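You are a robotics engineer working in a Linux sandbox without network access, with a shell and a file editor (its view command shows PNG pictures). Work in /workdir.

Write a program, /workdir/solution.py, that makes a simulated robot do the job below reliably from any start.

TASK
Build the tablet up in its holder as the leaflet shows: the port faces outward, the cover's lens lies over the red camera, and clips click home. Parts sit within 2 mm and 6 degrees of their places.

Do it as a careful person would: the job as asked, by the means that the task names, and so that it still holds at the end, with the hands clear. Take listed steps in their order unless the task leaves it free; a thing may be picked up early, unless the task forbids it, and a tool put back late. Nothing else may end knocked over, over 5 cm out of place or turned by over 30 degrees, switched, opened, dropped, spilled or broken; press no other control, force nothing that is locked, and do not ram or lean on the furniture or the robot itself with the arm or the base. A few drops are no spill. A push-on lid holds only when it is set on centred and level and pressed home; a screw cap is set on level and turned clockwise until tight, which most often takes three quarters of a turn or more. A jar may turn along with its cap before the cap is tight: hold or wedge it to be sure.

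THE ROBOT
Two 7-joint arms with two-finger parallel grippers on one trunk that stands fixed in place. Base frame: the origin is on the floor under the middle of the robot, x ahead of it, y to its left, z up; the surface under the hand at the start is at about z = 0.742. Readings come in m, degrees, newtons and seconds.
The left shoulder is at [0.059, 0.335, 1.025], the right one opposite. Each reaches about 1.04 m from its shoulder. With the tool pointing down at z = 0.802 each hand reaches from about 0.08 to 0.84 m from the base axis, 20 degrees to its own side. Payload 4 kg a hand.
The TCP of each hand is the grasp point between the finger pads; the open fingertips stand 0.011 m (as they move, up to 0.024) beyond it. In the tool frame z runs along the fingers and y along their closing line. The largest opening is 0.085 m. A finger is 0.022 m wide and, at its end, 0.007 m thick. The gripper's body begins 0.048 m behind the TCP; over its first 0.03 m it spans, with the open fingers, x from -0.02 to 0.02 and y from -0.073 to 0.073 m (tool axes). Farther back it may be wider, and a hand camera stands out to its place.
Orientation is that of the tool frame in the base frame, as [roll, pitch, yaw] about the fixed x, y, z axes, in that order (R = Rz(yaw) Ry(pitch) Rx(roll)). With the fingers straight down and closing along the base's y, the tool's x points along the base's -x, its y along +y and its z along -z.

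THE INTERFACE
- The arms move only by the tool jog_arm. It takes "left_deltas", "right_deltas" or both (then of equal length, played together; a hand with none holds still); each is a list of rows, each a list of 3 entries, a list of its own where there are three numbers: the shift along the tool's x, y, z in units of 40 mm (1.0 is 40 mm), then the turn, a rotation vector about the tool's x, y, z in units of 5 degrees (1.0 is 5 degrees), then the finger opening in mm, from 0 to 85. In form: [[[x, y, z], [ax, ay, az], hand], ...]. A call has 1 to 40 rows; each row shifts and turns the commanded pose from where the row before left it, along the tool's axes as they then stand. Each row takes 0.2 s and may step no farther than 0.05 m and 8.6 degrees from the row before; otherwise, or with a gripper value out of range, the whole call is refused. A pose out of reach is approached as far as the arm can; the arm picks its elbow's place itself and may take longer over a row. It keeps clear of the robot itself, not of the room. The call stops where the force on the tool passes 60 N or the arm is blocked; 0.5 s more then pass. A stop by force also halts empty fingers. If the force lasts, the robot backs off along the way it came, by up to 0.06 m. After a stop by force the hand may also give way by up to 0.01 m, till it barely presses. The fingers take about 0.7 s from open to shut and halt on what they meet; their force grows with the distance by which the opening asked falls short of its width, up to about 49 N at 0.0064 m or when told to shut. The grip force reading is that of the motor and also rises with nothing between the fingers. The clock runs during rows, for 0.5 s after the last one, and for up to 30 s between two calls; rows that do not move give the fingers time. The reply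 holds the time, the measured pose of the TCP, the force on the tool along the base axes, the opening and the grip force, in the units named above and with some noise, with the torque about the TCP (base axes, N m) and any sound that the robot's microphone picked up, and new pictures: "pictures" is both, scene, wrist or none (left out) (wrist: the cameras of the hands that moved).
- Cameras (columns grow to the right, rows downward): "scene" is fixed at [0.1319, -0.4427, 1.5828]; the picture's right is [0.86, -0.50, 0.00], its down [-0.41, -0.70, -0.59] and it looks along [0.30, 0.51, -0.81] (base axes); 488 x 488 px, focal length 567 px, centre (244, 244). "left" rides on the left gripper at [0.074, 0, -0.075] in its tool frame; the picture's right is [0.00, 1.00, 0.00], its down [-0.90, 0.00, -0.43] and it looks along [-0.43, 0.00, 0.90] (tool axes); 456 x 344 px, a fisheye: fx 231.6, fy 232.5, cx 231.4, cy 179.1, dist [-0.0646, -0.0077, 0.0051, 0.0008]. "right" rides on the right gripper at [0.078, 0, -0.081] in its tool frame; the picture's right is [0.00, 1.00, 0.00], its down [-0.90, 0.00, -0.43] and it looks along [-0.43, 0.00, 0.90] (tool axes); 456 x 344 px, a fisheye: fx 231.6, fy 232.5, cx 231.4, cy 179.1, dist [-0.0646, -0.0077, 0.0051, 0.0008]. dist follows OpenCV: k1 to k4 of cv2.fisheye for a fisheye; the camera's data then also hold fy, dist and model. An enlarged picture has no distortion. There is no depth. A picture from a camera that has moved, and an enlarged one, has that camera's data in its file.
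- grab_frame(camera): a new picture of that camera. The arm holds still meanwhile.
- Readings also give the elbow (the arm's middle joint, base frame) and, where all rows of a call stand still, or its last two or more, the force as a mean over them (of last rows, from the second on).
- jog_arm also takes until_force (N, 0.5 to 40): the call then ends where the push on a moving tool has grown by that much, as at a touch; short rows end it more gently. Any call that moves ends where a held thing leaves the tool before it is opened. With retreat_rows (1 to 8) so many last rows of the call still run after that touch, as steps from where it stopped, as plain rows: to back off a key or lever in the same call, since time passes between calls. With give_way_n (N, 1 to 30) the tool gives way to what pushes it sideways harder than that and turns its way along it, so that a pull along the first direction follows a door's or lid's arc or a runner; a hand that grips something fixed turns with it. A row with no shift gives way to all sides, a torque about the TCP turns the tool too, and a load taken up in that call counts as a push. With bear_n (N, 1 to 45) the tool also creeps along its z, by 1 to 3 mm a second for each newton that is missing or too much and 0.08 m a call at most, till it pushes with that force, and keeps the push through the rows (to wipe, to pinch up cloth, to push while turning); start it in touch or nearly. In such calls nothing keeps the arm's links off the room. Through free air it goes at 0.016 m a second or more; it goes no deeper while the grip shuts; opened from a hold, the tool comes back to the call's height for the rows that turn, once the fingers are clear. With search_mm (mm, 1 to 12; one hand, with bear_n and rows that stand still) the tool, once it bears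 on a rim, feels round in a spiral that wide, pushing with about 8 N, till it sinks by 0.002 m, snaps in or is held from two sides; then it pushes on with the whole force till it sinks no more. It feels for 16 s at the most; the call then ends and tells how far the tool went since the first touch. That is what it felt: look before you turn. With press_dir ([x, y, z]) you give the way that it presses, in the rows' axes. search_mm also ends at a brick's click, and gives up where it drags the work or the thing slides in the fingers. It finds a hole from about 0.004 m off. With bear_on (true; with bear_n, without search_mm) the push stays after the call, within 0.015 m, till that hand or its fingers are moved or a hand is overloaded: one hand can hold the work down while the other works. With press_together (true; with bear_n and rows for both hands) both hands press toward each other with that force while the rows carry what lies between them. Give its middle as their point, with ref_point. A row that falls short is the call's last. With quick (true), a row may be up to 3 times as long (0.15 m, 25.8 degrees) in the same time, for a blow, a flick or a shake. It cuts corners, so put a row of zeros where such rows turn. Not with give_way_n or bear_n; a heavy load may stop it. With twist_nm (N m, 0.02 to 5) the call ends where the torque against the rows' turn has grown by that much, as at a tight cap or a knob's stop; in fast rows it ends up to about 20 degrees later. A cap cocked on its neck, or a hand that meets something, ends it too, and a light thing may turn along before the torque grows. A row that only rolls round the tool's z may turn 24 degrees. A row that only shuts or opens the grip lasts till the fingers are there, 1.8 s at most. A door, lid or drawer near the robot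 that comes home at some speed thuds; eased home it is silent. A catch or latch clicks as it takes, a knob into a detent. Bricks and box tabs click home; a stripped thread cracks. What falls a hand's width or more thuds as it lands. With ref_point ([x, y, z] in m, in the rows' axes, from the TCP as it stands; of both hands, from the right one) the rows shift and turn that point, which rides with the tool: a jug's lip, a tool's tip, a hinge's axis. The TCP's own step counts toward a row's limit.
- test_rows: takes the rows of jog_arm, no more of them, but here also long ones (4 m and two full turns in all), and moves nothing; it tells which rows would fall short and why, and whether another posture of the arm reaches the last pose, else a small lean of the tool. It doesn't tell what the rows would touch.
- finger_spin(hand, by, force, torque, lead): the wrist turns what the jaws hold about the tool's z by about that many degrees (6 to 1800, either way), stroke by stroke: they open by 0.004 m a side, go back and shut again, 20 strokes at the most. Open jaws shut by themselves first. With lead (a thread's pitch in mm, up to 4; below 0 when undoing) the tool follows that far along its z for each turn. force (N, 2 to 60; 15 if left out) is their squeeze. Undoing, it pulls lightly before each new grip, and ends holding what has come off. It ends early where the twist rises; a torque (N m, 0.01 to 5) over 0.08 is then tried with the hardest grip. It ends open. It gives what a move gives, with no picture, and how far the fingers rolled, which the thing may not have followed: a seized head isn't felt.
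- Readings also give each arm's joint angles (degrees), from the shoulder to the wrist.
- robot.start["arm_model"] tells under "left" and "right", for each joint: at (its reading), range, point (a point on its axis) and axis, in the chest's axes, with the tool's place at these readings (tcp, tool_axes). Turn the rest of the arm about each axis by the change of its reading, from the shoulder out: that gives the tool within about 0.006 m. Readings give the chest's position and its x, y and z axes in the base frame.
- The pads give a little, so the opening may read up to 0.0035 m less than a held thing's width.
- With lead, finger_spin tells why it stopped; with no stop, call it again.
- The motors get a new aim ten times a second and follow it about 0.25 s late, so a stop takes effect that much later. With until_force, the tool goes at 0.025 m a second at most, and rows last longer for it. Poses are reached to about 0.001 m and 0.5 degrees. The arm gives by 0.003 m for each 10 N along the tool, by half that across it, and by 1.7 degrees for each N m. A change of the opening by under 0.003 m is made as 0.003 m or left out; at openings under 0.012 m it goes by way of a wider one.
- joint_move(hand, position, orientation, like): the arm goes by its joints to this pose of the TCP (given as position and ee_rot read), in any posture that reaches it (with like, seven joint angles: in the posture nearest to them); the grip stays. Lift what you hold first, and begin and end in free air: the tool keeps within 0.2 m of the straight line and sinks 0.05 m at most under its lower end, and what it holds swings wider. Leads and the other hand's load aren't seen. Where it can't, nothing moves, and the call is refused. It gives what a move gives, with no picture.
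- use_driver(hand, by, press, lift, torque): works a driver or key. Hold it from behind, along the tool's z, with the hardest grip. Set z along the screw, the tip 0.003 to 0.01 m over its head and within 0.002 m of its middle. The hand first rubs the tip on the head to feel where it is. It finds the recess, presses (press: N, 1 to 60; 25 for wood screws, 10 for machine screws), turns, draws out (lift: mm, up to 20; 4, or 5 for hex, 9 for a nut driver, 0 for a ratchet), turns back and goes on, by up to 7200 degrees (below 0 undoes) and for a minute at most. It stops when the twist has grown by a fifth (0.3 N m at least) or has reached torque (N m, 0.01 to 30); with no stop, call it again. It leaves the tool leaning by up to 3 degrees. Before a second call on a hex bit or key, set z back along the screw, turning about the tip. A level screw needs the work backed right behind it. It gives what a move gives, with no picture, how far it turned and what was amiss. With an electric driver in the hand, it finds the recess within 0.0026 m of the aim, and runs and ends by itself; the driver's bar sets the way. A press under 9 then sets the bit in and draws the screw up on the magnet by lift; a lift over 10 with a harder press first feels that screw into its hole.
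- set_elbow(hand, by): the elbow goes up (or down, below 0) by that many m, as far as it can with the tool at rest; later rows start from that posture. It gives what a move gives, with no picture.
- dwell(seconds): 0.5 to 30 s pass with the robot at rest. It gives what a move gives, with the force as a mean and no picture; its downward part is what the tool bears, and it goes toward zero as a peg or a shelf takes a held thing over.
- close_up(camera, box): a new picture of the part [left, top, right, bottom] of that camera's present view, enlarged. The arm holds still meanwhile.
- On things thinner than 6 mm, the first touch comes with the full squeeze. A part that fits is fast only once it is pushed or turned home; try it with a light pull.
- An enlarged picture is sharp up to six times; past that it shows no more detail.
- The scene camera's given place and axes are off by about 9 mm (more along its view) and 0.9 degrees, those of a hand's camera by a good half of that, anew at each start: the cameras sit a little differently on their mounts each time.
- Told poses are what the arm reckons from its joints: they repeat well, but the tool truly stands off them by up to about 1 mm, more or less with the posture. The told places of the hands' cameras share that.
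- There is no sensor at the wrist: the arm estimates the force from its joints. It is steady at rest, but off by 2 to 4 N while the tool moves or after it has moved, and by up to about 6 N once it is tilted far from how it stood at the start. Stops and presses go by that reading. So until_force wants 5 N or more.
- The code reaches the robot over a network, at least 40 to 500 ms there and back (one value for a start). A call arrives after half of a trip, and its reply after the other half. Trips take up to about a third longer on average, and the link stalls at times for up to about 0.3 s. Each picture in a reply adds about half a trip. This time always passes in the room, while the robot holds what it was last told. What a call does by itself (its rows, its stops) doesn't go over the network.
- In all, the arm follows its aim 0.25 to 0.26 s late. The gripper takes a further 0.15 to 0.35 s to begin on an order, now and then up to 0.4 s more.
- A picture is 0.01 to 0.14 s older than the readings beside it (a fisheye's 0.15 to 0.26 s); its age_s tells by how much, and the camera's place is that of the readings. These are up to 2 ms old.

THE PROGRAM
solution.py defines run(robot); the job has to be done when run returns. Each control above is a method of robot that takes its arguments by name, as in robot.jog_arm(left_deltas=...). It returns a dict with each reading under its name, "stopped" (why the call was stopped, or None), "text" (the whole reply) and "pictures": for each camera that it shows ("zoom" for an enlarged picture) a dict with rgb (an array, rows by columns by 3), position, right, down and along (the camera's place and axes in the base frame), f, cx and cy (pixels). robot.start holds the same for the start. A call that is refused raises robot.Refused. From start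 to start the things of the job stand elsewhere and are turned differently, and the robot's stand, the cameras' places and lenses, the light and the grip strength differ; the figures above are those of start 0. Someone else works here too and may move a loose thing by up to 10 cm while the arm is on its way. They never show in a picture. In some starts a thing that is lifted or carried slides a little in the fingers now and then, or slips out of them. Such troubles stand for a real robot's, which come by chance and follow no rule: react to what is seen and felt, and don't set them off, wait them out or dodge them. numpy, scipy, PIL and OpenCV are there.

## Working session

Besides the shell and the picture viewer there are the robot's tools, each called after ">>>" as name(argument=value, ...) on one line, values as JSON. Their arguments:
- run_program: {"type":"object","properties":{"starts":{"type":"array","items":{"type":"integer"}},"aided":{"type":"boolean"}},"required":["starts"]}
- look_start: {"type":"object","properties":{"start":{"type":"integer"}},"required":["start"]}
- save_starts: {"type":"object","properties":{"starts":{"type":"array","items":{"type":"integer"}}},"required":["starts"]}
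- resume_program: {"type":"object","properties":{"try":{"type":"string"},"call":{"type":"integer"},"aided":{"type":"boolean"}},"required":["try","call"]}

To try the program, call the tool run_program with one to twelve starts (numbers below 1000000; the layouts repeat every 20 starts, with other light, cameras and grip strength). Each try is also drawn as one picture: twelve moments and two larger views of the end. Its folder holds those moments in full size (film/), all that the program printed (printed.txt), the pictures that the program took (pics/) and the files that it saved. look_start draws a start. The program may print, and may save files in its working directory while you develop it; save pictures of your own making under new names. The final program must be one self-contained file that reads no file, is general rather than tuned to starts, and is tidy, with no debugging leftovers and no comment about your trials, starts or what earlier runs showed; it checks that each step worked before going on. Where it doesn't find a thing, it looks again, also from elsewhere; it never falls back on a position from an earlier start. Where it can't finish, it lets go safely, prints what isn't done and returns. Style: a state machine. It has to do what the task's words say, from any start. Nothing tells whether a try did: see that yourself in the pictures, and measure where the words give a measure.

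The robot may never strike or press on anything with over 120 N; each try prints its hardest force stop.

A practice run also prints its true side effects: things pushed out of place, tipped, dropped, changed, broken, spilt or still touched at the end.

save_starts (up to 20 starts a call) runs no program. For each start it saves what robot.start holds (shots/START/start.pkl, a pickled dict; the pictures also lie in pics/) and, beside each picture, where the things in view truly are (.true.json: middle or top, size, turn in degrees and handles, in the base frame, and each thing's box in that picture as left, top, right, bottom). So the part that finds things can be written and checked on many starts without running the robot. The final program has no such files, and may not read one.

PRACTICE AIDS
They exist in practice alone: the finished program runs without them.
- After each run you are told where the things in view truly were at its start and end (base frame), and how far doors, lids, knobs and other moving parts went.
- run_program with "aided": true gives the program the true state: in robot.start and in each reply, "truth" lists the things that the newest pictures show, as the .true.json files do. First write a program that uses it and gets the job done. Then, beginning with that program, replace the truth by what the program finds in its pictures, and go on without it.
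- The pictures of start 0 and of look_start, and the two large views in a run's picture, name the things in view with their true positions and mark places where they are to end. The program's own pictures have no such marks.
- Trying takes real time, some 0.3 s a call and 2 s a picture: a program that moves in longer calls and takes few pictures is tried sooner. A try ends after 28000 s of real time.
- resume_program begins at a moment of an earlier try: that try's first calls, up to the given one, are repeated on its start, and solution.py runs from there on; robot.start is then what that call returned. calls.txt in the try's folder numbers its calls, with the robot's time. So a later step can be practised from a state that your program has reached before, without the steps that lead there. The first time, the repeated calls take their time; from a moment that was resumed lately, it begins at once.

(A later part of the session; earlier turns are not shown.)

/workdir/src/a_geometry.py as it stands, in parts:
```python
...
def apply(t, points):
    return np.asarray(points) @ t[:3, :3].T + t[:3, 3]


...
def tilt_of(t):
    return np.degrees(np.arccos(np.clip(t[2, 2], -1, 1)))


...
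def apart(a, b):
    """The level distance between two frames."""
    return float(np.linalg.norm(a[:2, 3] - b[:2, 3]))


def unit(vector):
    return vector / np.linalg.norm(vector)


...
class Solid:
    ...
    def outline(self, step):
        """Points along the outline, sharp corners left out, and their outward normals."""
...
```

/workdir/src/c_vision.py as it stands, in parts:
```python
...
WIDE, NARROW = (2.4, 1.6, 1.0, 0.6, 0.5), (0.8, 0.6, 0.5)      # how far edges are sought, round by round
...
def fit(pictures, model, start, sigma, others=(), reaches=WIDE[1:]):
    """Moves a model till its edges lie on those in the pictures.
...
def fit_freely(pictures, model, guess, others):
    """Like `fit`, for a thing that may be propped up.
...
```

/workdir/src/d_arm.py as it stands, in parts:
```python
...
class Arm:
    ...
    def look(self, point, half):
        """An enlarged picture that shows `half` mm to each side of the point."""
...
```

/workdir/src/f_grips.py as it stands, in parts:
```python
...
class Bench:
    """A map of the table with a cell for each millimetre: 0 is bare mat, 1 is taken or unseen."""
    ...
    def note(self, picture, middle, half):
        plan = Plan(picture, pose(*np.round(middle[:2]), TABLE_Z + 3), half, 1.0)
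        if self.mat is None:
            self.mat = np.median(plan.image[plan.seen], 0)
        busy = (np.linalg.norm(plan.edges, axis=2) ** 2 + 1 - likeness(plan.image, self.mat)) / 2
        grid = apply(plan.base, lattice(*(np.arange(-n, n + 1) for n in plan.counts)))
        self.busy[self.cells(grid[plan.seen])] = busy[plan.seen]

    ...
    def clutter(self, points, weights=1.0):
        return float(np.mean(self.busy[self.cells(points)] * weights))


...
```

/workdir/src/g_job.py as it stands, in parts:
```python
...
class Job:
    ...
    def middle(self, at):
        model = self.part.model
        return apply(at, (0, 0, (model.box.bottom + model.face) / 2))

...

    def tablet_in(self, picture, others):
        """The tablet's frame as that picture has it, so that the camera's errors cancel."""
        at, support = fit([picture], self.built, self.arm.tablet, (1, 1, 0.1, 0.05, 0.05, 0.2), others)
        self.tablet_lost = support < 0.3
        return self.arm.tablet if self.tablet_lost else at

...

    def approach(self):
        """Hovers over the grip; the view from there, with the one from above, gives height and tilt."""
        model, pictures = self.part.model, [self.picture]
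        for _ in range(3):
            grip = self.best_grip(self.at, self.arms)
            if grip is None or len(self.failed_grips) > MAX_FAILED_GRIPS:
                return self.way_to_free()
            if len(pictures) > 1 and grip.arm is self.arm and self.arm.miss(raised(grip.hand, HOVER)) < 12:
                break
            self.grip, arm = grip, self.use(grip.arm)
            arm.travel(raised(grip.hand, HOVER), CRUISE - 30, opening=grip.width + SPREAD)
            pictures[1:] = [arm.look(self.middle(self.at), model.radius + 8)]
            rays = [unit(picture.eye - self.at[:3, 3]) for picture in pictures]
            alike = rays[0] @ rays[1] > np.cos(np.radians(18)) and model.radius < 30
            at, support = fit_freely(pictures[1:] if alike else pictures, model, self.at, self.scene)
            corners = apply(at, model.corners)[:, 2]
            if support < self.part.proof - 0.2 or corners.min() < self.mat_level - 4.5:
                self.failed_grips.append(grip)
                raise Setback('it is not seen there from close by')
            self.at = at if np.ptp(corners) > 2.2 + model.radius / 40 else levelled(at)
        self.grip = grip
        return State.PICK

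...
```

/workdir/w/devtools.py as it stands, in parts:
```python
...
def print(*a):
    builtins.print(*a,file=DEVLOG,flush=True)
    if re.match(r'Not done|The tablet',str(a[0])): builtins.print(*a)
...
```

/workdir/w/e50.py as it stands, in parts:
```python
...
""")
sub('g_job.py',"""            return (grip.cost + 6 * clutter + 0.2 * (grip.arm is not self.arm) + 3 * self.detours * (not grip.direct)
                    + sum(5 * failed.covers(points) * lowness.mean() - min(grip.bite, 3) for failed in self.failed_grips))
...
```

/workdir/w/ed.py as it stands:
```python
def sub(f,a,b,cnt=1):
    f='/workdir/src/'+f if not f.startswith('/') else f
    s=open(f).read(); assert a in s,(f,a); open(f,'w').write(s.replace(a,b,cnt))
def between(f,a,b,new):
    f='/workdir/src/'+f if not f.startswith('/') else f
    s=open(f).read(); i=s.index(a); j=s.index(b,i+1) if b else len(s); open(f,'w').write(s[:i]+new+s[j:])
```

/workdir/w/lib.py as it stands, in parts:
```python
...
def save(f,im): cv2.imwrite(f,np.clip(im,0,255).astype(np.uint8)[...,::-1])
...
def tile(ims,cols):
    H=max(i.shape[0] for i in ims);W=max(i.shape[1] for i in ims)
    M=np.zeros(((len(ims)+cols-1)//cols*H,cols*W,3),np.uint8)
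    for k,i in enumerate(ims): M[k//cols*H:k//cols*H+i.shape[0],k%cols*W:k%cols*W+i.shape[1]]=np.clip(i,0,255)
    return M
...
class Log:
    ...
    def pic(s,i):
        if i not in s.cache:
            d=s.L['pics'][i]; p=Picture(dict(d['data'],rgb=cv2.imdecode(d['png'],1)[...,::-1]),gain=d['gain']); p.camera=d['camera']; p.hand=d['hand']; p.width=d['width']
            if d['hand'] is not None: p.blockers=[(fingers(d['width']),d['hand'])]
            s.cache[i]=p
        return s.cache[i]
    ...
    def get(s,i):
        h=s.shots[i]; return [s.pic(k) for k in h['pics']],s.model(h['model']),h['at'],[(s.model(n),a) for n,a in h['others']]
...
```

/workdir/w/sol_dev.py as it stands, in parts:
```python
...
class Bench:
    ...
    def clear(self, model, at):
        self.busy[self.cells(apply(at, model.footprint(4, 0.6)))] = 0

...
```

```bash
cd /workdir; f=runs/044_start300/dev.txt; n=$(grep -n 'FIND shield can' $f | head -1 | cut -d: -f1); sed -n "$n,+70p" $f | cut -c1-190; for s in 302 308; do echo == $s; grep -B7 -A10 'not seen there from close' runs/044_start$s/dev.txt | cut -c1-170; done
```

```text
FIND shield can [call 334, 896 s, cpu 220]
     pinpoint 0.83
     #88 fit_freely SHIELD q=0.79 [ 317.88 -136.09  742.7 ] yaw 77.4 tilt 0.2 d [-0.36 -0.11 -0.02 -0.2  -0.04  0.47]
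APPROACH shield can [call 336, 908 s, cpu 222]
     #89 fit_freely SHIELD q=0.71 [ 317.73 -135.16  744.66] yaw 78.7 tilt 10.5 d [  0.87   0.34   1.96  -2.87 -10.01   1.04]
PICK shield can [call 338, 914 s, cpu 224]
     grip right hand [ 316.16 -135.63  770.86] yaw -102 rel [ -3.8    0.    25.98  -0.   -10.03  -0.  ] w 17.0 room 4.2 bite 0.8 True cost 1.43 expo 0
     feel 767.1 tips 743.2 rel [-0.62  0.15  6.63] [-0.4, 0.0, 4.1]
     fingers 12.0 -> 11.9, 0 N [0.2, 0.0, 0.3]
     fingers 20.5 -> 19.9, 0 N [0.1, 0.0, 0.3]
shield can, pick: the fingers did not close on it
RECOVER shield can [call 346, 931 s, cpu 224]
FIND shield can [call 347, 933 s, cpu 224]
     pinpoint 0.83
     #90 fit_freely SHIELD q=0.78 [ 318.74 -136.2   742.7 ] yaw 77.5 tilt 0.2 d [-0.28  0.07 -0.02 -0.18 -0.01  0.62]
APPROACH shield can [call 349, 937 s, cpu 227]
     #91 fit_freely SHIELD q=0.85 [ 318.78 -135.31  744.75] yaw 78.6 tilt 10.5 d [  0.88   0.14   2.04  -1.59 -10.34   0.93]
PICK shield can [call 351, 944 s, cpu 231]
     grip right hand [ 318.53 -132.48  770.2 ] yaw -101 rel [-7.25  0.   24.57 -0.    2.17 -0.  ] w 17.0 room 1.9 bite 3.7 True cost 0.12 expo 0
     feel 768.5 tips 744.6 rel [-0.29 -0.17  6.43] [2.1, -1.0, 6.6]
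     fingers 12.0 -> 16.8, 20 N [2.0, -0.9, 0.5]
CARRY shield can [call 358, 959 s, cpu 231]
SEAT shield can [call 359, 963 s, cpu 231]
     #92 fit SHIELD q=0.98 [563.28  40.23 767.78] yaw -90.1 tilt 2.3 d [ 1.08  0.12 -0.3  -0.24  2.53  0.05]
     #93 fit built q=0.70 [521.13  40.51 754.56] yaw -90.2 tilt 0.0 d [ 0.11  0.2   0.03  0.   -0.02 -0.24]
     #94 fit BOARD q=0.91 [560.75  40.5  754.57] yaw -90.0 tilt 0.0 d [-0.14  0.11  0.01  0.   -0.01  0.18]
     feel 784.8 tips 760.7 rel [0.19 0.03 9.77] [-0.9, -0.6, 3.4]
     #95 fit SHIELD q=0.72 [563.4   40.49 765.05] yaw -89.4 tilt 7.3 d [ 0.26 -0.33 -0.77  0.1   7.56  0.7 ]
     #96 fit built q=0.83 [520.81  40.59 754.5 ] yaw -90.1 tilt 0.0 d [ 0.03 -0.12 -0.03 -0.01  0.01 -0.15]
     #97 fit BOARD q=0.93 [560.34  40.55 754.51] yaw -90.2 tilt 0.0 d [-0.04  0.03  0.01  0.   -0.01 -0.05]
shield can, seat: it cannot be set in as it is held
RECOVER shield can [call 365, 971 s, cpu 232]
SET_ASIDE shield can [call 366, 973 s, cpu 232]
     feel 769.5 tips 745.4 rel [0.24 0.42 7.63] [-1.2, -0.2, 2.4]
     fingers 20.5 -> 20.6, 0 N [-0.7, 0.4, 0.0]
FIND shield can [call 371, 985 s, cpu 233]
     pinpoint 0.81
     #98 fit_freely SHIELD q=0.72 [385.67  15.58 742.7 ] yaw 89.6 tilt 0.2 d [-0.31 -0.44 -0.03  0.21 -0.05 -0.79]
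APPROACH shield can [call 373, 989 s, cpu 235]
     #99 fit_freely SHIELD q=0.84 [385.5   15.66 741.16] yaw 89.6 tilt 0.3 d [ 0.07  0.16 -1.54 -0.12  0.3  -0.01]
PICK shield can [call 375, 995 s, cpu 237]
     grip right hand [385.5   15.66 765.64] yaw -90 rel [ 0.    0.   24.48  0.    0.    0.  ] w 17.0 room 0.4 bite 2.6 True cost -0.79 expo 0
     feel 766.5 tips 742.6 rel [0.4  0.64 7.47] [0.3, 0.7, 0.9]
     fingers 12.0 -> 17.1, 20 N [-1.1, 0.0, -1.4]
CARRY shield can [call 382, 1011 s, cpu 237]
SEAT shield can [call 383, 1014 s, cpu 237]
     #100 fit SHIELD q=0.98 [563.5   42.45 768.01] yaw -90.0 tilt 0.2 d [-0.63  0.43  0.04 -0.07  0.39 -0.1 ]
     #101 fit built q=0.81 [520.84  40.84 754.49] yaw -90.1 tilt 0.0 d [-0.22 -0.09 -0.04 -0.01  0.   -0.18]
     #102 fit BOARD q=0.94 [560.35  40.78 754.49] yaw -90.2 tilt 0.0 d [-0.04  0.01  0.    0.   -0.01 -0.08]
     feel 782.4 tips 758.3 rel [0.11 0.84 7.89] [-0.9, 0.3, 3.7]
     fingers 20.5 -> 19.9, 0 N [0.2, 0.8, 0.6]
CHECK shield can [call 389, 1023 s, cpu 238]
     pinpoint 0.76
     #103 fit_freely SHIELD q=0.93 [563.52  41.37 756.45] yaw 89.9 tilt 0.1 d [ 0.01 -0.35 -0.08  0.03 -0.14 -0.45]
     #104 fit built q=0.82 [520.47  41.05 754.54] yaw -89.9 tilt 0.0 d [-0.43 -0.47  0.02  0.01  0.    0.06]
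     offset shield can [ -0.25   0.55  -0.1    0.22   0.07 179.85]
PRESS shield can [call 391, 1025 s, cpu 239]
     feel 786.6 tips 762.7 rel [-0.24  0.36  7.6 ] [-0.5, 0.5, 4.0]
     bear 15 z 786.2 [-4.1, -2.5, 14.6]
     bear 30 z 785.7 [-8.7, -6.3, 30.5]
     bear 45 z 785.6 [-14.0, -10.4, 45.5]
   [398] heard: snap snap
   [398] STOP stopped in row 15 (right hand): the force on the tool passed its limit at 66 N (the readings are from after the stop); the commanded pose is now the measured one
CHOOSE shield can [call 399, 1046 s, cpu 239]
     leads [(535.0, -131.0, 743.0, -84), (522.0, -221.0, 743.0, -177), (414.0, -300.0, 743.0, 177), (216.0, 306.0, 743.0, 0), (216.0, 165.0, 743.0, 0)]
FIND left battery [call 399, 1046 s, cpu 252]
     pinpoint 0.76
     #105 fit_freely BATTERY q=0.85 [ 534.69 -130.8   742.4 ] yaw -86.3 tilt 0.9 d [ 0.12 -0.14  2.67 -0.91  0.03 -0.03]
APPROACH left battery [call 402, 1066 s, cpu 257]
     #106 fit_freely BATTERY q=0.85 [ 534.76 -130.89  742.71] yaw -86.3 tilt 0.3 d [ 0.1   0.06  0.31  0.64 -0.12 -0.  ]
PICK left battery [call 404, 1074 s, cpu 258]
== 302
CHOOSE right speaker [call 108, 253 s, cpu 61]
     leads [(402.0, 102.0, 742.0, 15), (531.0, 234.0, 742.0, 0), (586.0, -159.0, 742.0, 30), (532.0, 225.0, 742.0, 0)]
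FIND large camera [call 108, 253 s, cpu 63]
     pinpoint 0.77
     #27 fit_freely LARGE_CAMERA q=0.90 [401.53 102.18 741.93] yaw 13.2 tilt 0.1 d [-0.13  0.07  0.02  0.01 -0.09 -0.2 ]
APPROACH large camera [call 110, 259 s, cpu 65]
     #28 fit_freely LARGE_CAMERA q=0.00 [401.5  102.18 742.48] yaw 13.2 tilt 0.2 d [-0.03  0.01  0.54  0.01 -0.09 -0.04]
large camera, approach: it is not seen there from close by
RECOVER large camera [call 112, 263 s, cpu 66]
FIND large camera [call 113, 265 s, cpu 66]
     leads [(428.0, 51.0, 742.0, 15)]
     pinpoint 0.77
     #29 fit_freely LARGE_CAMERA q=0.90 [428.2   50.53 741.93] yaw 13.0 tilt 0.1 d [ 0.03  0.06  0.02  0.01 -0.1  -0.43]
APPROACH large camera [call 119, 283 s, cpu 74]
     #30 fit_freely LARGE_CAMERA q=0.78 [428.2   50.49 742.27] yaw 13.0 tilt 0.3 d [-0.01 -0.04  0.34 -0.03 -0.15  0.02]
PICK large camera [call 121, 287 s, cpu 77]
     grip left hand [428.2   50.49 768.49] yaw 13 rel [ 0.    0.   26.22  0.    0.   90.  ] w 15.0 room 2.1 bite 2.8 True cost -1.00 expo 0
     feel 766.0 tips 742.0 rel [ 0.   -0.39  5.76] [-0.3, -3.9, 3.7]
--
CHOOSE modem [call 278, 641 s, cpu 186]
     leads [(710.0, -37.0, 741.0, 149), (428.0, 366.0, 741.0, 95), (586.0, -156.0, 741.0, 41), (450.0, -7.0, 741.0, 136), (444.0, -13.0, 741.0, 136)]
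FIND card reader [call 278, 641 s, cpu 191]
     pinpoint 0.80
     #75 fit_freely READER q=0.95 [710.02 -36.35 741.21] yaw 152.2 tilt 0.1 d [-0.09 -0.12  0.   -0.02 -0.14  0.95]
APPROACH card reader [call 281, 654 s, cpu 193]
     #76 fit_freely READER q=0.35 [709.8  -36.84 741.7 ] yaw 152.2 tilt 0.2 d [-0.03  0.54  0.49 -0.12 -0.04 -0.01]
card reader, approach: it is not seen there from close by
RECOVER card reader [call 283, 662 s, cpu 194]
FIND card reader [call 284, 664 s, cpu 194]
     pinpoint 0.78
     #77 fit_freely READER q=0.95 [709.97 -36.21 741.21] yaw 152.1 tilt 0.1 d [-0.14 -0.1   0.01 -0.02 -0.14  0.83]
APPROACH card reader [call 286, 672 s, cpu 197]
     #78 fit_freely READER q=0.99 [710.26 -36.51 741.21] yaw 152.2 tilt 0.0 d [-0.39  0.13  0.    0.04  0.16  0.1 ]
PICK card reader [call 288, 677 s, cpu 200]
     grip right hand [708.28 -35.47 769.17] yaw 152 rel [ 2.23 -0.   27.95  0.   25.    0.  ] w 13.0 room 1.4 bite 2.4 True cost 2.68 expo 0
     feel 767.9 tips 743.9 rel [0.52 0.27 6.27] [-0.1, -0.9, 3.6]
     fingers 8.0 -> 12.7, 19 N [2.0, -0.6, 3.5]
== 308
CHOOSE card reader [call 331, 760 s, cpu 190]
     leads [(636.0, -151.0, 743.0, 165), (426.0, 355.0, 743.0, 25), (436.0, 16.0, 743.0, 165), (459.0, -156.0, 743.0, 74), (558.0, -248.0, 743.0, 0)]
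FIND shield can [call 331, 760 s, cpu 197]
     pinpoint 0.77
     #92 fit_freely SHIELD q=0.88 [ 634.76 -150.58  742.65] yaw 167.1 tilt 0.1 d [ 0.14  0.39 -0.05 -0.09 -0.06  2.31]
APPROACH shield can [call 336, 779 s, cpu 199]
     #93 fit_freely SHIELD q=0.72 [ 635.36 -150.67  740.14] yaw 167.9 tilt 13.4 d [-0.61 -0.04 -2.51  2.83 13.17  0.43]
shield can, approach: it is not seen there from close by
RECOVER shield can [call 338, 786 s, cpu 201]
FIND shield can [call 339, 788 s, cpu 201]
     pinpoint 0.80
     #94 fit_freely SHIELD q=0.86 [ 634.67 -150.54  742.21] yaw 167.1 tilt 0.1 d [-0.01  0.45 -0.04 -0.08 -0.09 -0.16]
APPROACH shield can [call 341, 795 s, cpu 204]
     #95 fit_freely SHIELD q=0.84 [ 634.95 -150.46  742.19] yaw 167.0 tilt 0.3 d [-0.26 -0.15 -0.02  0.14 -0.16 -0.14]
PICK shield can [call 343, 802 s, cpu 210]
     grip right hand [ 632.83 -159.63  768.91] yaw -103 rel [ -0.    -9.41  26.71  19.61  19.61 -88.44] w 30.0 room 0.9 bite 2.9 True cost 2.21 expo 0
     feel 767.3 tips 744.4 rel [ 0.07 -0.17  5.8 ] [1.2, 0.9, 4.5]
     fingers 25.0 -> 30.0, 27 N [2.3, 1.6, 0.7]
--
     bear 15 z 785.3 [-4.6, 2.1, 13.8]
CHOOSE left bridge [call 441, 1038 s, cpu 262]
FIND right bridge [call 441, 1038 s, cpu 262]
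     pinpoint 0.77
     #121 fit_freely BRIDGE q=0.95 [399.71  69.3  742.27] yaw 38.4 tilt 0.1 d [ 0.06 -0.17  0.01  0.15  0.01  0.08]
APPROACH right bridge [call 444, 1044 s, cpu 263]
     #122 fit_freely BRIDGE q=0.03 [399.74  69.27 742.9 ] yaw 38.4 tilt 0.3 d [ 0.   -0.03  0.63  0.14  0.02  0.03]
right bridge, approach: it is not seen there from close by
RECOVER right bridge [call 446, 1048 s, cpu 264]
FIND right bridge [call 447, 1050 s, cpu 264]
     leads [(435.0, 24.0, 743.0, 43)]
     pinpoint 0.75
     #123 fit_freely BRIDGE q=0.95 [435.51  24.4  742.71] yaw 36.8 tilt 0.1 d [0.13 0.03 0.01 0.13 0.01 1.02]
APPROACH right bridge [call 453, 1063 s, cpu 270]
     #124 fit_freely BRIDGE q=0.95 [435.53  24.44 742.52] yaw 36.8 tilt 0.4 d [ 0.04  0.02 -0.2   0.27  0.04  0.02]
PICK right bridge [call 455, 1068 s, cpu 272]
     grip left hand [434.03  26.44 767.05] yaw 127 rel [ 0.    2.5  24.53  0.    0.   90.  ] w 14.0 room 0.4 bite 2.1 True cost 0.66 expo 0
     feel 766.4 tips 742.4 rel [ 0.07 -0.34  5.88] [-0.8, 0.5, 4.4]
```

```bash
cd /workdir/w; cat lib.py; cat v.py; python3 v.py 044_start300 3 420 88 89 91
```

```text
import glob,json,pickle,time,os
for _f in sorted(glob.glob('/workdir/src/[a-z]_*.py')): exec(compile(open(_f).read(),_f,'exec'))
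np.set_printoptions(suppress=True,precision=2,linewidth=160)
def load(f):
    j=json.load(open(f.replace('.png','.json')))
    j={k:(np.array(v) if isinstance(v,list) else v) for k,v in j.items()}
    j['rgb']=cv2.imread(f)[...,::-1].copy(); j['name']=f.split('/')[-1][:3]
    return j
def zooms(run): return [load(f) for f in sorted(glob.glob(f'/workdir/runs/{run}*/pics/*zoom.png'))]
def save(f,im): cv2.imwrite(f,np.clip(im,0,255).astype(np.uint8)[...,::-1])
def overlay(pic,model,at,others=(),k=2,reach=0.5):
    e=Edges(pic,model,at,others); e.find(at,reach)
    im=cv2.resize(np.clip(pic.data['rgb']*1.3,0,255).astype(np.uint8),None,fx=k,fy=k,interpolation=cv2.INTER_CUBIC)
    if len(e.points):
      for p,er,w,t in zip(pic.project(apply(at,e.points)),e.errors(at),e.weight,e.trust):
        good=abs(er)<max(0.3,0.7/e.scale) and w>0.2*t
        cv2.circle(im,tuple(int(v) for v in ((p*k-0.5)*16)),14,(0,255,0) if good else (255,0,255),-1,cv2.LINE_AA,4)
    return im
def tile(ims,cols):
    H=max(i.shape[0] for i in ims);W=max(i.shape[1] for i in ims)
    M=np.zeros(((len(ims)+cols-1)//cols*H,cols*W,3),np.uint8)
    for k,i in enumerate(ims): M[k//cols*H:k//cols*H+i.shape[0],k%cols*W:k%cols*W+i.shape[1]]=np.clip(i,0,255)
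    return M
def orthoview(pic,O,u0,u1,v0,v1,s,z=0,step=5):
    g=lattice(u0+(np.arange(int((u1-u0)*s))+.5)/s,v1-(np.arange(int((v1-v0)*s))+.5)/s,z)
    m=np.float32(pic.project(apply(O,g))-0.5)
    im=np.clip(cv2.remap(pic.data['rgb'],m[...,0],m[...,1],cv2.INTER_CUBIC)*1.25,0,255).astype(np.uint8); o=im.copy()
    if not step: return im
    for u in np.arange(np.ceil(u0/step)*step,u1,step):
        x=int((u-u0)*s); cv2.line(o,(x,0),(x,im.shape[0]),(255,0,255),1)
        for a in (im,o): cv2.putText(a,'%g'%u,(x+2,10),0,0.35,(255,255,255),1)
    for v in np.arange(np.ceil(v0/step)*step,v1,step):
        y=int((v1-v)*s); cv2.line(o,(0,y),(im.shape[1],y),(255,0,255),1)
        for a in (im,o): cv2.putText(a,'%g'%v,(2,y-2),0,0.35,(255,255,255),1)
    return cv2.addWeighted(im,0.6,o,0.4,0)
def pics18():
    C=pickle.load(open('/workdir/w/cals.pkl','rb'))
    return {d['name']:Picture(d,C['18l' if int(d['name'])<120 else '18r'][0]) for d in zooms('005')}
NAMES={'tablet speaker':'SPEAKER','antenna block':'ANTENNA','vibration motor':'MOTOR','charging port board':'PORT','large camera':'LARGE_CAMERA','small camera':'SMALL_CAMERA','tablet main board':'BOARD','tablet battery':'BATTERY','battery bridge':'BRIDGE','shield can':'SHIELD','card reader':'READER','modem module':'MODEM','tablet back cover':'COVER','tablet pen':'PEN'}
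def truth(k):
    out={}
    for c in ('scene','left','right'):
        for t in json.load(open(f'/workdir/shots/{k%20}/pics/000_{c}.true.json'))['things']:
            if t['name'] in NAMES: out[(t['name'],tuple(t['centre']))]=t
    return [(NAMES[t['name']],pose(t['centre'][0]*1e3,t['centre'][1]*1e3,t['foot_top_z'][0]*1e3,t['yaw']),t['tilt']) for t in out.values()]
def colours(pic,model,at):
    g=lattice(np.arange(-model.size[0]/2,model.size[0]/2,0.4),np.arange(-model.size[1]/2,model.size[1]/2,0.4),model.face).reshape(-1,3)
    P=apply(at,g); idx,_,top=cast([(model,at)],pic.eye,P-pic.eye)
    px=pic.project(P); ok=pic.inside(px)&top&(idx>=0)
    col=np.concatenate([pic.sample(c[None])[0] for c in np.array_split(px,len(px)//30000+1)]); nm=np.array([s.colour for s in model.solids])[idx]
    return {n:np.median(col[ok&(nm==n)],0) for n in set(nm[ok])}
def shots(run):
    out=pickle.load(open(glob.glob(f'/workdir/runs/{run}*/shots.pkl')[0],'rb'))
    for i,s in enumerate(out):
        p=Picture(dict(s['data'],rgb=cv2.imdecode(s['png'],1)[...,::-1]),gain=s['gain']); p.camera=s['camera']; p.hand=s['hand']; p.width=s['width']
        if s['hand'] is not None: p.blockers=[(fingers(s['width']),s['hand'])]
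        s['pic']=p; s['m']=globals().get(s['model']); s['o']=[(globals()[n],a) for n,a in s['others'] if n in globals()]; s['i']=i
    return out
class Log:
    def __init__(s,run):
        s.dir=glob.glob(f'/workdir/runs/{run}*')[0]; s.L=pickle.load(open(s.dir+'/log.pkl','rb')); s.shots=s.L['shots']; s.cache={}
    def pic(s,i):
        if i not in s.cache:
            d=s.L['pics'][i]; p=Picture(dict(d['data'],rgb=cv2.imdecode(d['png'],1)[...,::-1]),gain=d['gain']); p.camera=d['camera']; p.hand=d['hand']; p.width=d['width']
            if d['hand'] is not None: p.blockers=[(fingers(d['width']),d['hand'])]
            s.cache[i]=p
        return s.cache[i]
    def model(s,n):
        if isinstance(n,str) and '/' in n: return next(s.model for p in PARTS if p.model is globals()[n[:-2]] for s,k in zip(stand_ins(p),(2,1,3)) if k==int(n[-1]))
        if isinstance(n,str): return globals()[n]
        k=tuple(n)
        if k not in s.cache: s.cache[k]=assembly([PARTS[i] for i in n])
        return s.cache[k]
    def get(s,i):
        h=s.shots[i]; return [s.pic(k) for k in h['pics']],s.model(h['model']),h['at'],[(s.model(n),a) for n,a in h['others']]
def label(im,t):
    im=np.ascontiguousarray(im); cv2.putText(im,t,(4,16),0,0.55,(255,255,0),1,cv2.LINE_AA); return im
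def fake_job(L,done=()):
    k=int(L.dir.split('start')[-1]); st=pickle.load(open(f'/workdir/shots/{k%20}/start.pkl','rb'))
    class R: start=st
    j=Job(R)
    for a in j.arms:
        for n in ('mount','gain','tablet','camera'): setattr(a,n,L.L['cal'][a.side][n])
    j.done=[PARTS[i] for i in done]; j.built=assembly(j.done); j.bench.busy=np.float32(L.L['busy'])/255
    return j
# v.py RUN cols size idx...   (idx: shot numbers, a-b ranges; pN raw picture; suffix r = no overlay)
from lib import *
import sys
L=Log(sys.argv[1]); cols,sz=int(sys.argv[2]),int(sys.argv[3]); ims=[]
for a in sys.argv[4:]:
    raw=a.endswith('r'); a=a.rstrip('r')
    if a[0]=='p':
        for i in range(int(a[1:].split('-')[0]),int(a[1:].split('-')[-1])+1): ims.append(label(cv2.resize(L.pic(i).data['rgb'],(sz,sz),interpolation=cv2.INTER_AREA),'p%d'%i))
        continue
    for i in range(int(a.split('-')[0]),int(a.split('-')[-1])+1):
        P,m,at,o=L.get(i)
        im=np.clip(P[-1].data['rgb']*1.2,0,255).astype(np.uint8) if raw else overlay(P[-1],m,at,o)
        ims.append(label(cv2.resize(im,(sz,sz),interpolation=cv2.INTER_AREA if im.shape[0]>sz else cv2.INTER_CUBIC),'%d %s'%(i,L.shots[i]['tag'])))
save('/workdir/w/a.png',tile(ims,cols))
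```

View /workdir/w/a.png

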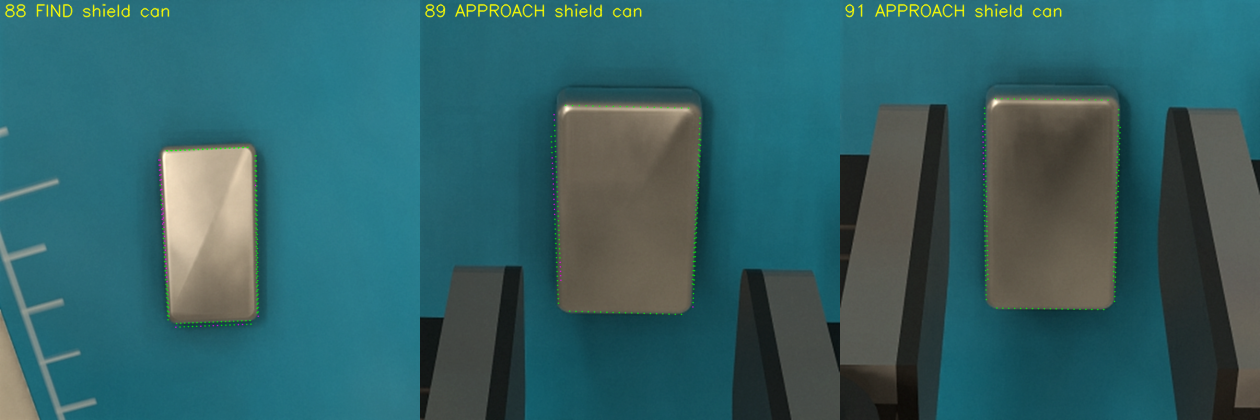

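```bash
cd /workdir/w; cat > t62.py <<'E'
from lib import *
import sys
for d in sorted(glob.glob('/workdir/runs/0[34]*/log.pkl')):
    run=d.split('/')[-2]
    try: L=Log(run+'/')
    except Exception as e: continue
    for i,s in enumerate(L.shots):
        if s['tag'].startswith('APPROACH') and isinstance(s['model'],str) and '/' not in s['model']:
            m=globals()[s['model']]
            if m.radius>30: continue
            if tilt_of(s['at'])>4 and tilt_of(s['start'])<3:
                P,m,at,o=L.get(i)
                sig=(3,3,3,.4,.4,5)
                a=fit(P,m,s['start'],sig,o,reaches=NARROW); b=fit(P,m,s['start'],sig,o)
                c=fit(P,m,at,(1,1,1,1,1,1),o,reaches=NARROW)
                print(run,i,s['model'],len(P),'tilt %.0f'%tilt_of(at),at[:3,3],'level %.2f %.2f'%(a[1],b[1]),'tilted %.2f'%c[1],'low %.1f'%apply(at,m.corners)[:,2].min())
E
python3 t62.py 2>&1 | tail -60
```

```text
(no output)
```

```bash
cd /workdir/w; sed -i "s#L=Log(run+'/')#L=Log(run)#; s#except Exception as e: continue#except Exception as e: print(run,e); continue#" t62.py; sed -i "s#s.dir=glob.glob(f'/workdir/runs/{run}\*')\[0\]#s.dir=min(glob.glob(f'/workdir/runs/{run}*'),key=len)#" lib.py; python3 t62.py 2>&1 | tail -60; ls ../runs/0[34]*/log.pkl | wc -l
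```

```text
031_start112 46 PORT 2 tilt 9 [ 607.71 -112.41  740.05] level 0.48 0.48 tilted 0.64 low 737.7
038_start10 50 LARGE_CAMERA 2 tilt 9 [713.91 -28.07 742.2 ] level 0.41 0.33 tilted 0.58 low 740.8
038_start10 83 SMALL_CAMERA 2 tilt 15 [675.53 -91.72 756.49] level 0.51 0.61 tilted 0.83 low 754.5
038_start10 189 BRIDGE 2 tilt 19 [559.34 -66.22 758.48] level 0.44 0.45 tilted 0.86 low 755.2
038_start3 271 ANTENNA 2 tilt 20 [466.66 134.01 758.46] level 0.48 0.47 tilted 0.82 low 754.4
038_start3 281 SMALL_CAMERA 2 tilt 10 [507.37 -88.02 741.25] level 0.35 0.42 tilted 0.62 low 740.1
038_start3 804 BRIDGE 2 tilt 26 [406.2   40.4  747.78] level 0.27 0.24 tilted 0.59 low 743.7
039_start10 26 SPEAKER 2 tilt 7 [566.71 -95.33 757.77] level 0.58 0.61 tilted 0.99 low 755.5
039_start10 89 SHIELD 2 tilt 39 [ 538.75 -104.05  755.22] level 0.22 0.23 tilted 0.40 low 745.5
039_start3 60 SPEAKER 2 tilt 12 [468.76 -45.66 757.58] level 0.44 0.48 tilted 0.96 low 753.4
039_start6 236 SHIELD 2 tilt 9 [501.18  22.3  754.23] level 0.42 0.37 tilted 0.80 low 751.7
040_start6 95 SHIELD 2 tilt 7 [532.6  496.1  754.21] level 0.29 0.37 tilted 0.67 low 753.0
040_start6 96 SHIELD 2 tilt 6 [530.88 496.01 772.1 ] level 0.55 0.57 tilted 0.71 low 770.8
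040_start6 102 SHIELD 2 tilt 8 [532.64 453.78 761.53] level 0.36 0.38 tilted 0.52 low 759.4
040_start6 106 SHIELD 2 tilt 18 [534.38 474.59 747.43] level 0.38 0.40 tilted 0.56 low 742.3
040_start6 109 SHIELD 2 tilt 11 [530.91 452.79 764.01] level 0.27 0.40 tilted 0.70 low 760.6
040_start6 120 SHIELD 2 tilt 17 [535.21 453.49 753.07] level 0.34 0.34 tilted 0.54 low 748.4
041_start6 240 SHIELD 2 tilt 8 [ 608.98 -318.58  750.61] level 0.34 0.32 tilted 0.52 low 748.7
041_start6 417 SHIELD 2 tilt 8 [ 609.09 -318.88  751.6 ] level 0.38 0.36 tilted 0.68 low 750.0
043_start6 48 SHIELD 2 tilt 8 [355.94 -89.18 741.34] level 0.46 0.46 tilted 0.71 low 739.0
044_start300 89 SHIELD 2 tilt 11 [ 317.73 -135.16  744.66] level 0.54 0.54 tilted 0.73 low 741.6
044_start300 91 SHIELD 2 tilt 10 [ 318.78 -135.31  744.75] level 0.68 0.68 tilted 0.85 low 741.8
044_start302 22 SPEAKER 2 tilt 8 [372.49 278.46 742.05] level 0.68 0.69 tilted 0.86 low 740.4
044_start305 72 READER 2 tilt 6 [494.26 -47.33 742.75] level 0.35 0.35 tilted 0.53 low 741.9
044_start308 56 MOTOR 2 tilt 4 [ 478.57 -105.86  741.87] level 0.65 0.66 tilted 0.62 low 741.3
044_start308 93 SHIELD 2 tilt 13 [ 635.36 -150.67  740.14] level 0.40 0.38 tilted 0.70 low 736.4
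044_start312 47 PORT 2 tilt 5 [ 607.09 -112.31  741.55] level 0.44 0.44 tilted 0.60 low 740.4
34
```

```bash
cd /workdir/w; cat > t63.py <<'E'
from lib import *
import sys
rows=[]
for d in sorted(glob.glob('/workdir/runs/0[34]*/log.pkl')):
    run=d.split('/')[-2]
    if run[:3] in('040','041','042') : continue
    L=Log(run)
    if not L.L['views']: continue
    b=Bench(); v=L.L['views'][0]; b.note(L.pic(v[0]),v[1],v[2])
    for i,s in enumerate(L.shots):
        if s['tag'].startswith('APPROACH') and isinstance(s['model'],str) and '/' not in s['model']:
            m=globals()[s['model']]
            if m.radius>30 or len(s['pics'])<2: continue
            P,m,at,o=L.get(i); st=s['start']
            b.note(P[0],st[:3,3],m.radius+16)
            p,n=m.box.outline(1.0)
            c=[b.clutter(apply(st,np.c_[p+k*n,np.zeros(len(p))])) for k in (3,4,5)]
            one=fit_freely(P[1:],m,st,o)
            two=fit(P,m,at,(.1,.1,.1,.1,.1,.1),o,reaches=NARROW)[1]
            rows.append((run,i,s['model'],*c,tilt_of(at),st[2,3],one[1],two,apart(one[0],at)))
    L.cache.clear()
pickle.dump(rows,open('t63.pkl','wb'))
for r in sorted(rows,key=lambda r:r[4]):
    if r[6]>4 or r[8]<0.6: print('%s %d %s ring %.2f %.2f %.2f tilt %.0f z %.0f one %.2f two %.2f d %.1f'%r)
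a=np.array([r[3:] for r in rows]); print(len(a)); print(np.percentile(a[a[:,4]<745],[10,25,50,75,90,95],axis=0))
E
python3 t63.py 2>&1 | tail -70
```

```text
037_start11 16 PORT ring 0.16 0.07 0.03 tilt 0 z 742 one 0.02 two 0.01 d 0.3
043_start6 48 SHIELD ring 0.20 0.10 0.05 tilt 8 z 742 one 1.00 two 0.70 d 0.4
044_start302 28 LARGE_CAMERA ring 0.24 0.11 0.07 tilt 0 z 742 one 0.00 two 0.00 d 0.4
031_start118 76 READER ring 0.22 0.13 0.08 tilt 0 z 742 one 0.00 two 0.00 d 0.0
039_start3 16 SPEAKER ring 0.23 0.14 0.08 tilt 0 z 742 one 0.02 two 0.00 d 0.2
044_start300 89 SHIELD ring 0.24 0.16 0.07 tilt 11 z 743 one 0.88 two 0.71 d 0.1
031_start104 16 SPEAKER ring 0.28 0.16 0.08 tilt 0 z 742 one 0.00 two 0.00 d 0.2
044_start300 91 SHIELD ring 0.26 0.16 0.08 tilt 10 z 743 one 0.89 two 0.87 d 0.1
038_start3 615 MODEM ring 0.27 0.20 0.14 tilt 2 z 739 one 0.38 two 0.66 d 1.6
038_start10 50 LARGE_CAMERA ring 0.37 0.27 0.23 tilt 9 z 743 one 0.86 two 0.58 d 0.6
038_start3 807 BRIDGE ring 0.35 0.30 0.25 tilt 0 z 742 one 0.43 two 0.61 d 0.4
038_start3 804 BRIDGE ring 0.36 0.32 0.27 tilt 26 z 742 one 0.31 two 0.76 d 1.7
044_start308 56 MOTOR ring 0.45 0.37 0.32 tilt 4 z 743 one 0.95 two 0.63 d 0.9
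044_start308 122 BRIDGE ring 0.43 0.39 0.37 tilt 0 z 742 one 0.05 two 0.05 d 1.5
039_start10 89 SHIELD ring 0.56 0.44 0.39 tilt 39 z 755 one 0.40 two 0.41 d 1.1
044_start308 93 SHIELD ring 0.54 0.45 0.37 tilt 13 z 743 one 0.93 two 0.70 d 0.8
044_start305 72 READER ring 0.58 0.48 0.45 tilt 6 z 742 one 1.00 two 0.54 d 0.7
031_start112 46 PORT ring 0.59 0.49 0.45 tilt 9 z 742 one 0.61 two 0.64 d 0.5
038_start3 281 SMALL_CAMERA ring 0.45 0.51 0.58 tilt 10 z 751 one 0.29 two 0.63 d 3.2
031_start112 47 PORT ring 0.60 0.51 0.46 tilt 3 z 740 one 0.51 two 0.78 d 0.9
038_start3 802 BRIDGE ring 0.65 0.52 0.44 tilt 41 z 747 one 0.91 two 0.99 d 0.5
044_start312 47 PORT ring 0.63 0.54 0.48 tilt 5 z 742 one 0.74 two 0.63 d 0.5
031_start101 113 SHIELD ring 0.70 0.60 0.55 tilt 0 z 742 one 0.57 two 0.60 d 1.0
032_start101 18 SHIELD ring 0.70 0.61 0.56 tilt 1 z 742 one 0.55 two 0.77 d 1.3
044_start302 22 SPEAKER ring 0.66 0.62 0.61 tilt 8 z 742 one 0.60 two 0.87 d 0.9
039_start10 90 SHIELD ring 0.77 0.62 0.51 tilt 39 z 755 one 0.41 two 0.26 d 0.1
038_start10 105 MOTOR ring 0.68 0.64 0.66 tilt 0 z 755 one 0.30 two 0.81 d 0.1
039_start6 233 SHIELD ring 0.74 0.67 0.80 tilt 1 z 760 one 0.48 two 0.00 d 1.7
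038_start10 93 PORT ring 0.69 0.68 0.65 tilt 0 z 755 one 0.33 two 0.68 d 0.7
038_start10 42 SPEAKER ring 0.76 0.71 0.62 tilt 32 z 752 one 0.92 two 0.62 d 0.3
039_start6 154 SHIELD ring 0.79 0.71 0.70 tilt 0 z 757 one 0.50 two 0.47 d 0.8
038_start10 83 SMALL_CAMERA ring 0.73 0.72 0.70 tilt 15 z 755 one 0.62 two 0.83 d 0.8
039_start10 26 SPEAKER ring 0.81 0.73 0.66 tilt 7 z 754 one 0.59 two 0.99 d 2.5
038_start3 306 PORT ring 0.83 0.73 0.67 tilt 0 z 754 one 0.57 two 0.81 d 1.8
038_start10 18 SPEAKER ring 0.79 0.74 0.70 tilt 0 z 754 one 0.33 two 0.90 d 0.5
038_start10 197 BRIDGE ring 0.81 0.75 0.71 tilt 1 z 755 one 0.52 two 0.85 d 2.4
039_start6 40 SPEAKER ring 0.84 0.77 0.69 tilt 34 z 753 one 0.98 two 0.57 d 0.5
030_start17 83 SMALL_CAMERA ring 0.80 0.77 0.74 tilt 1 z 754 one 0.59 two 0.62 d 1.5
038_start10 190 BRIDGE ring 0.83 0.78 0.71 tilt 21 z 758 one 0.54 two 0.58 d 1.5
038_start3 271 ANTENNA ring 0.80 0.78 0.79 tilt 20 z 755 one 0.59 two 0.80 d 0.9
038_start10 188 BRIDGE ring 0.83 0.78 0.75 tilt 0 z 755 one 0.43 two 0.41 d 0.3
038_start10 189 BRIDGE ring 0.85 0.79 0.73 tilt 19 z 756 one 0.47 two 0.85 d 1.2
039_start3 61 SPEAKER ring 0.80 0.80 0.79 tilt 12 z 758 one 0.96 two 0.95 d 0.4
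039_start6 147 SHIELD ring 0.80 0.80 0.79 tilt 48 z 764 one 0.27 two 0.36 d 0.9
039_start6 235 SHIELD ring 0.86 0.81 0.81 tilt 0 z 760 one 0.56 two 0.54 d 0.7
039_start6 236 SHIELD ring 0.86 0.82 0.82 tilt 9 z 759 one 0.42 two 0.76 d 0.8
039_start3 60 SPEAKER ring 0.82 0.82 0.82 tilt 12 z 754 one 0.43 two 0.96 d 2.6
030_start17 68 ANTENNA ring 0.93 0.93 0.82 tilt 0 z 754 one 0.59 two 0.58 d 1.2
038_start3 655 SHIELD ring 0.97 0.95 0.95 tilt 7 z 761 one 0.47 two 0.30 d 1.8
375
[[  0.18   0.09   0.04   0.14 741.73   0.77   0.64   0.09]
 [  0.22   0.11   0.06   0.21 741.9    0.84   0.75   0.14]
 [  0.27   0.19   0.14   0.31 742.07   0.92   0.83   0.26]
 [  0.52   0.45   0.41   0.43 742.43   0.97   0.9    0.48]
 [  0.64   0.55   0.5    0.61 742.94   0.99   0.95   0.82]
 [  0.71   0.65   0.62   0.92 743.08   1.     0.97   1.09]]
```

```bash
cd /workdir/w; cat > e51.py <<'E'
from ed import *
sub('g_job.py','''    def approach(self):
        """Hovers over the grip; the view from there, with the one from above, gives height and tilt."""
        model, pictures = self.part.model, [self.picture]
        for _ in range(3):
''','''    def approach(self):
        """Hovers over the grip and takes a close look, till that look no longer changes the grip."""
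        model = self.part.model
        for looks in range(3):
''')
sub('g_job.py','if len(pictures) > 1 and grip.arm is self.arm','if looks and grip.arm is self.arm')
between('g_job.py','            pictures[1:] = [arm.look(','            corners = apply(at, model.corners)[:, 2]','''            at, support = self.sight_lying(arm.look(self.middle(self.at), model.radius + 8))
''')
sub('g_job.py','''    def tablet_in(self, picture, others):
''','''    def sight_lying(self, close):
        """How the part lies; unless a close picture confirms it, the one from above is added for height and tilt."""
        model, above = self.part.model, self.picture
        if model.radius < 30:
            at, support = fit_freely([close], model, self.at, self.scene)
            alike = unit(above.eye - at[:3, 3]) @ unit(close.eye - at[:3, 3]) > np.cos(np.radians(18))
            if alike or support > 0.8 and apart(at, self.at) < 1.2:
                return at, support
        return fit_freely([above, close], model, self.at, self.scene)

    def tablet_in(self, picture, others):
''')
E
python3 e51.py; grep -n -A24 'def approach' ../src/g_job.py; cat > t64.py <<'E'
from lib import *
ims=[]
for r in ('044_start305','044_start308','044_start312','044_start302'):
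    L=Log(r); b=Bench()
    for v in L.L['views']: b.note(L.pic(v[0]),v[1],v[2])
    print(b.mat)
    ims.append(np.dstack([np.uint8(b.busy[350:1250,200:800].T[::-1,::-1]*255)]*3))
save('a.png',cv2.resize(tile(ims,2),None,fx=.75,fy=.75,interpolation=cv2.INTER_AREA))
E
python3 t64.py
```

```text
414:    def approach(self):
415-        """Hovers over the grip and takes a close look, till that look no longer changes the grip."""
416-        model = self.part.model
417-        for looks in range(3):
418-            grip = self.best_grip(self.at, self.arms)
419-            if grip is None or len(self.failed_grips) > MAX_FAILED_GRIPS:
420-                return self.way_to_free()
421-            if looks and grip.arm is self.arm and self.arm.miss(raised(grip.hand, HOVER)) < 12:
422-                break
423-            self.grip, arm = grip, self.use(grip.arm)
424-            arm.travel(raised(grip.hand, HOVER), CRUISE - 30, opening=grip.width + SPREAD)
425-            at, support = self.sight_lying(arm.look(self.middle(self.at), model.radius + 8))
426-            corners = apply(at, model.corners)[:, 2]
427-            if support < self.part.proof - 0.2 or corners.min() < self.mat_level - 4.5:
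428-                self.failed_grips.append(grip)
429-                raise Setback('it is not seen there from close by')
430-            self.at = at if np.ptp(corners) > 2.2 + model.radius / 40 else levelled(at)
431-        self.grip = grip
432-        return State.PICK
433-
434-    def pick(self):
435-        """Feels for the ground beside the part, closes at the planned height and lifts."""
436-        grip, arm = self.grip, self.use(self.grip.arm)
437-        self.failed_grips.append(grip)
438-        hand, source = grip.hand, grip.source
[ 64.22 108.35 105.27]
[ 52.9  106.64 103.53]
[52.86 94.62 89.93]
[ 41.06 100.73 118.73]
```

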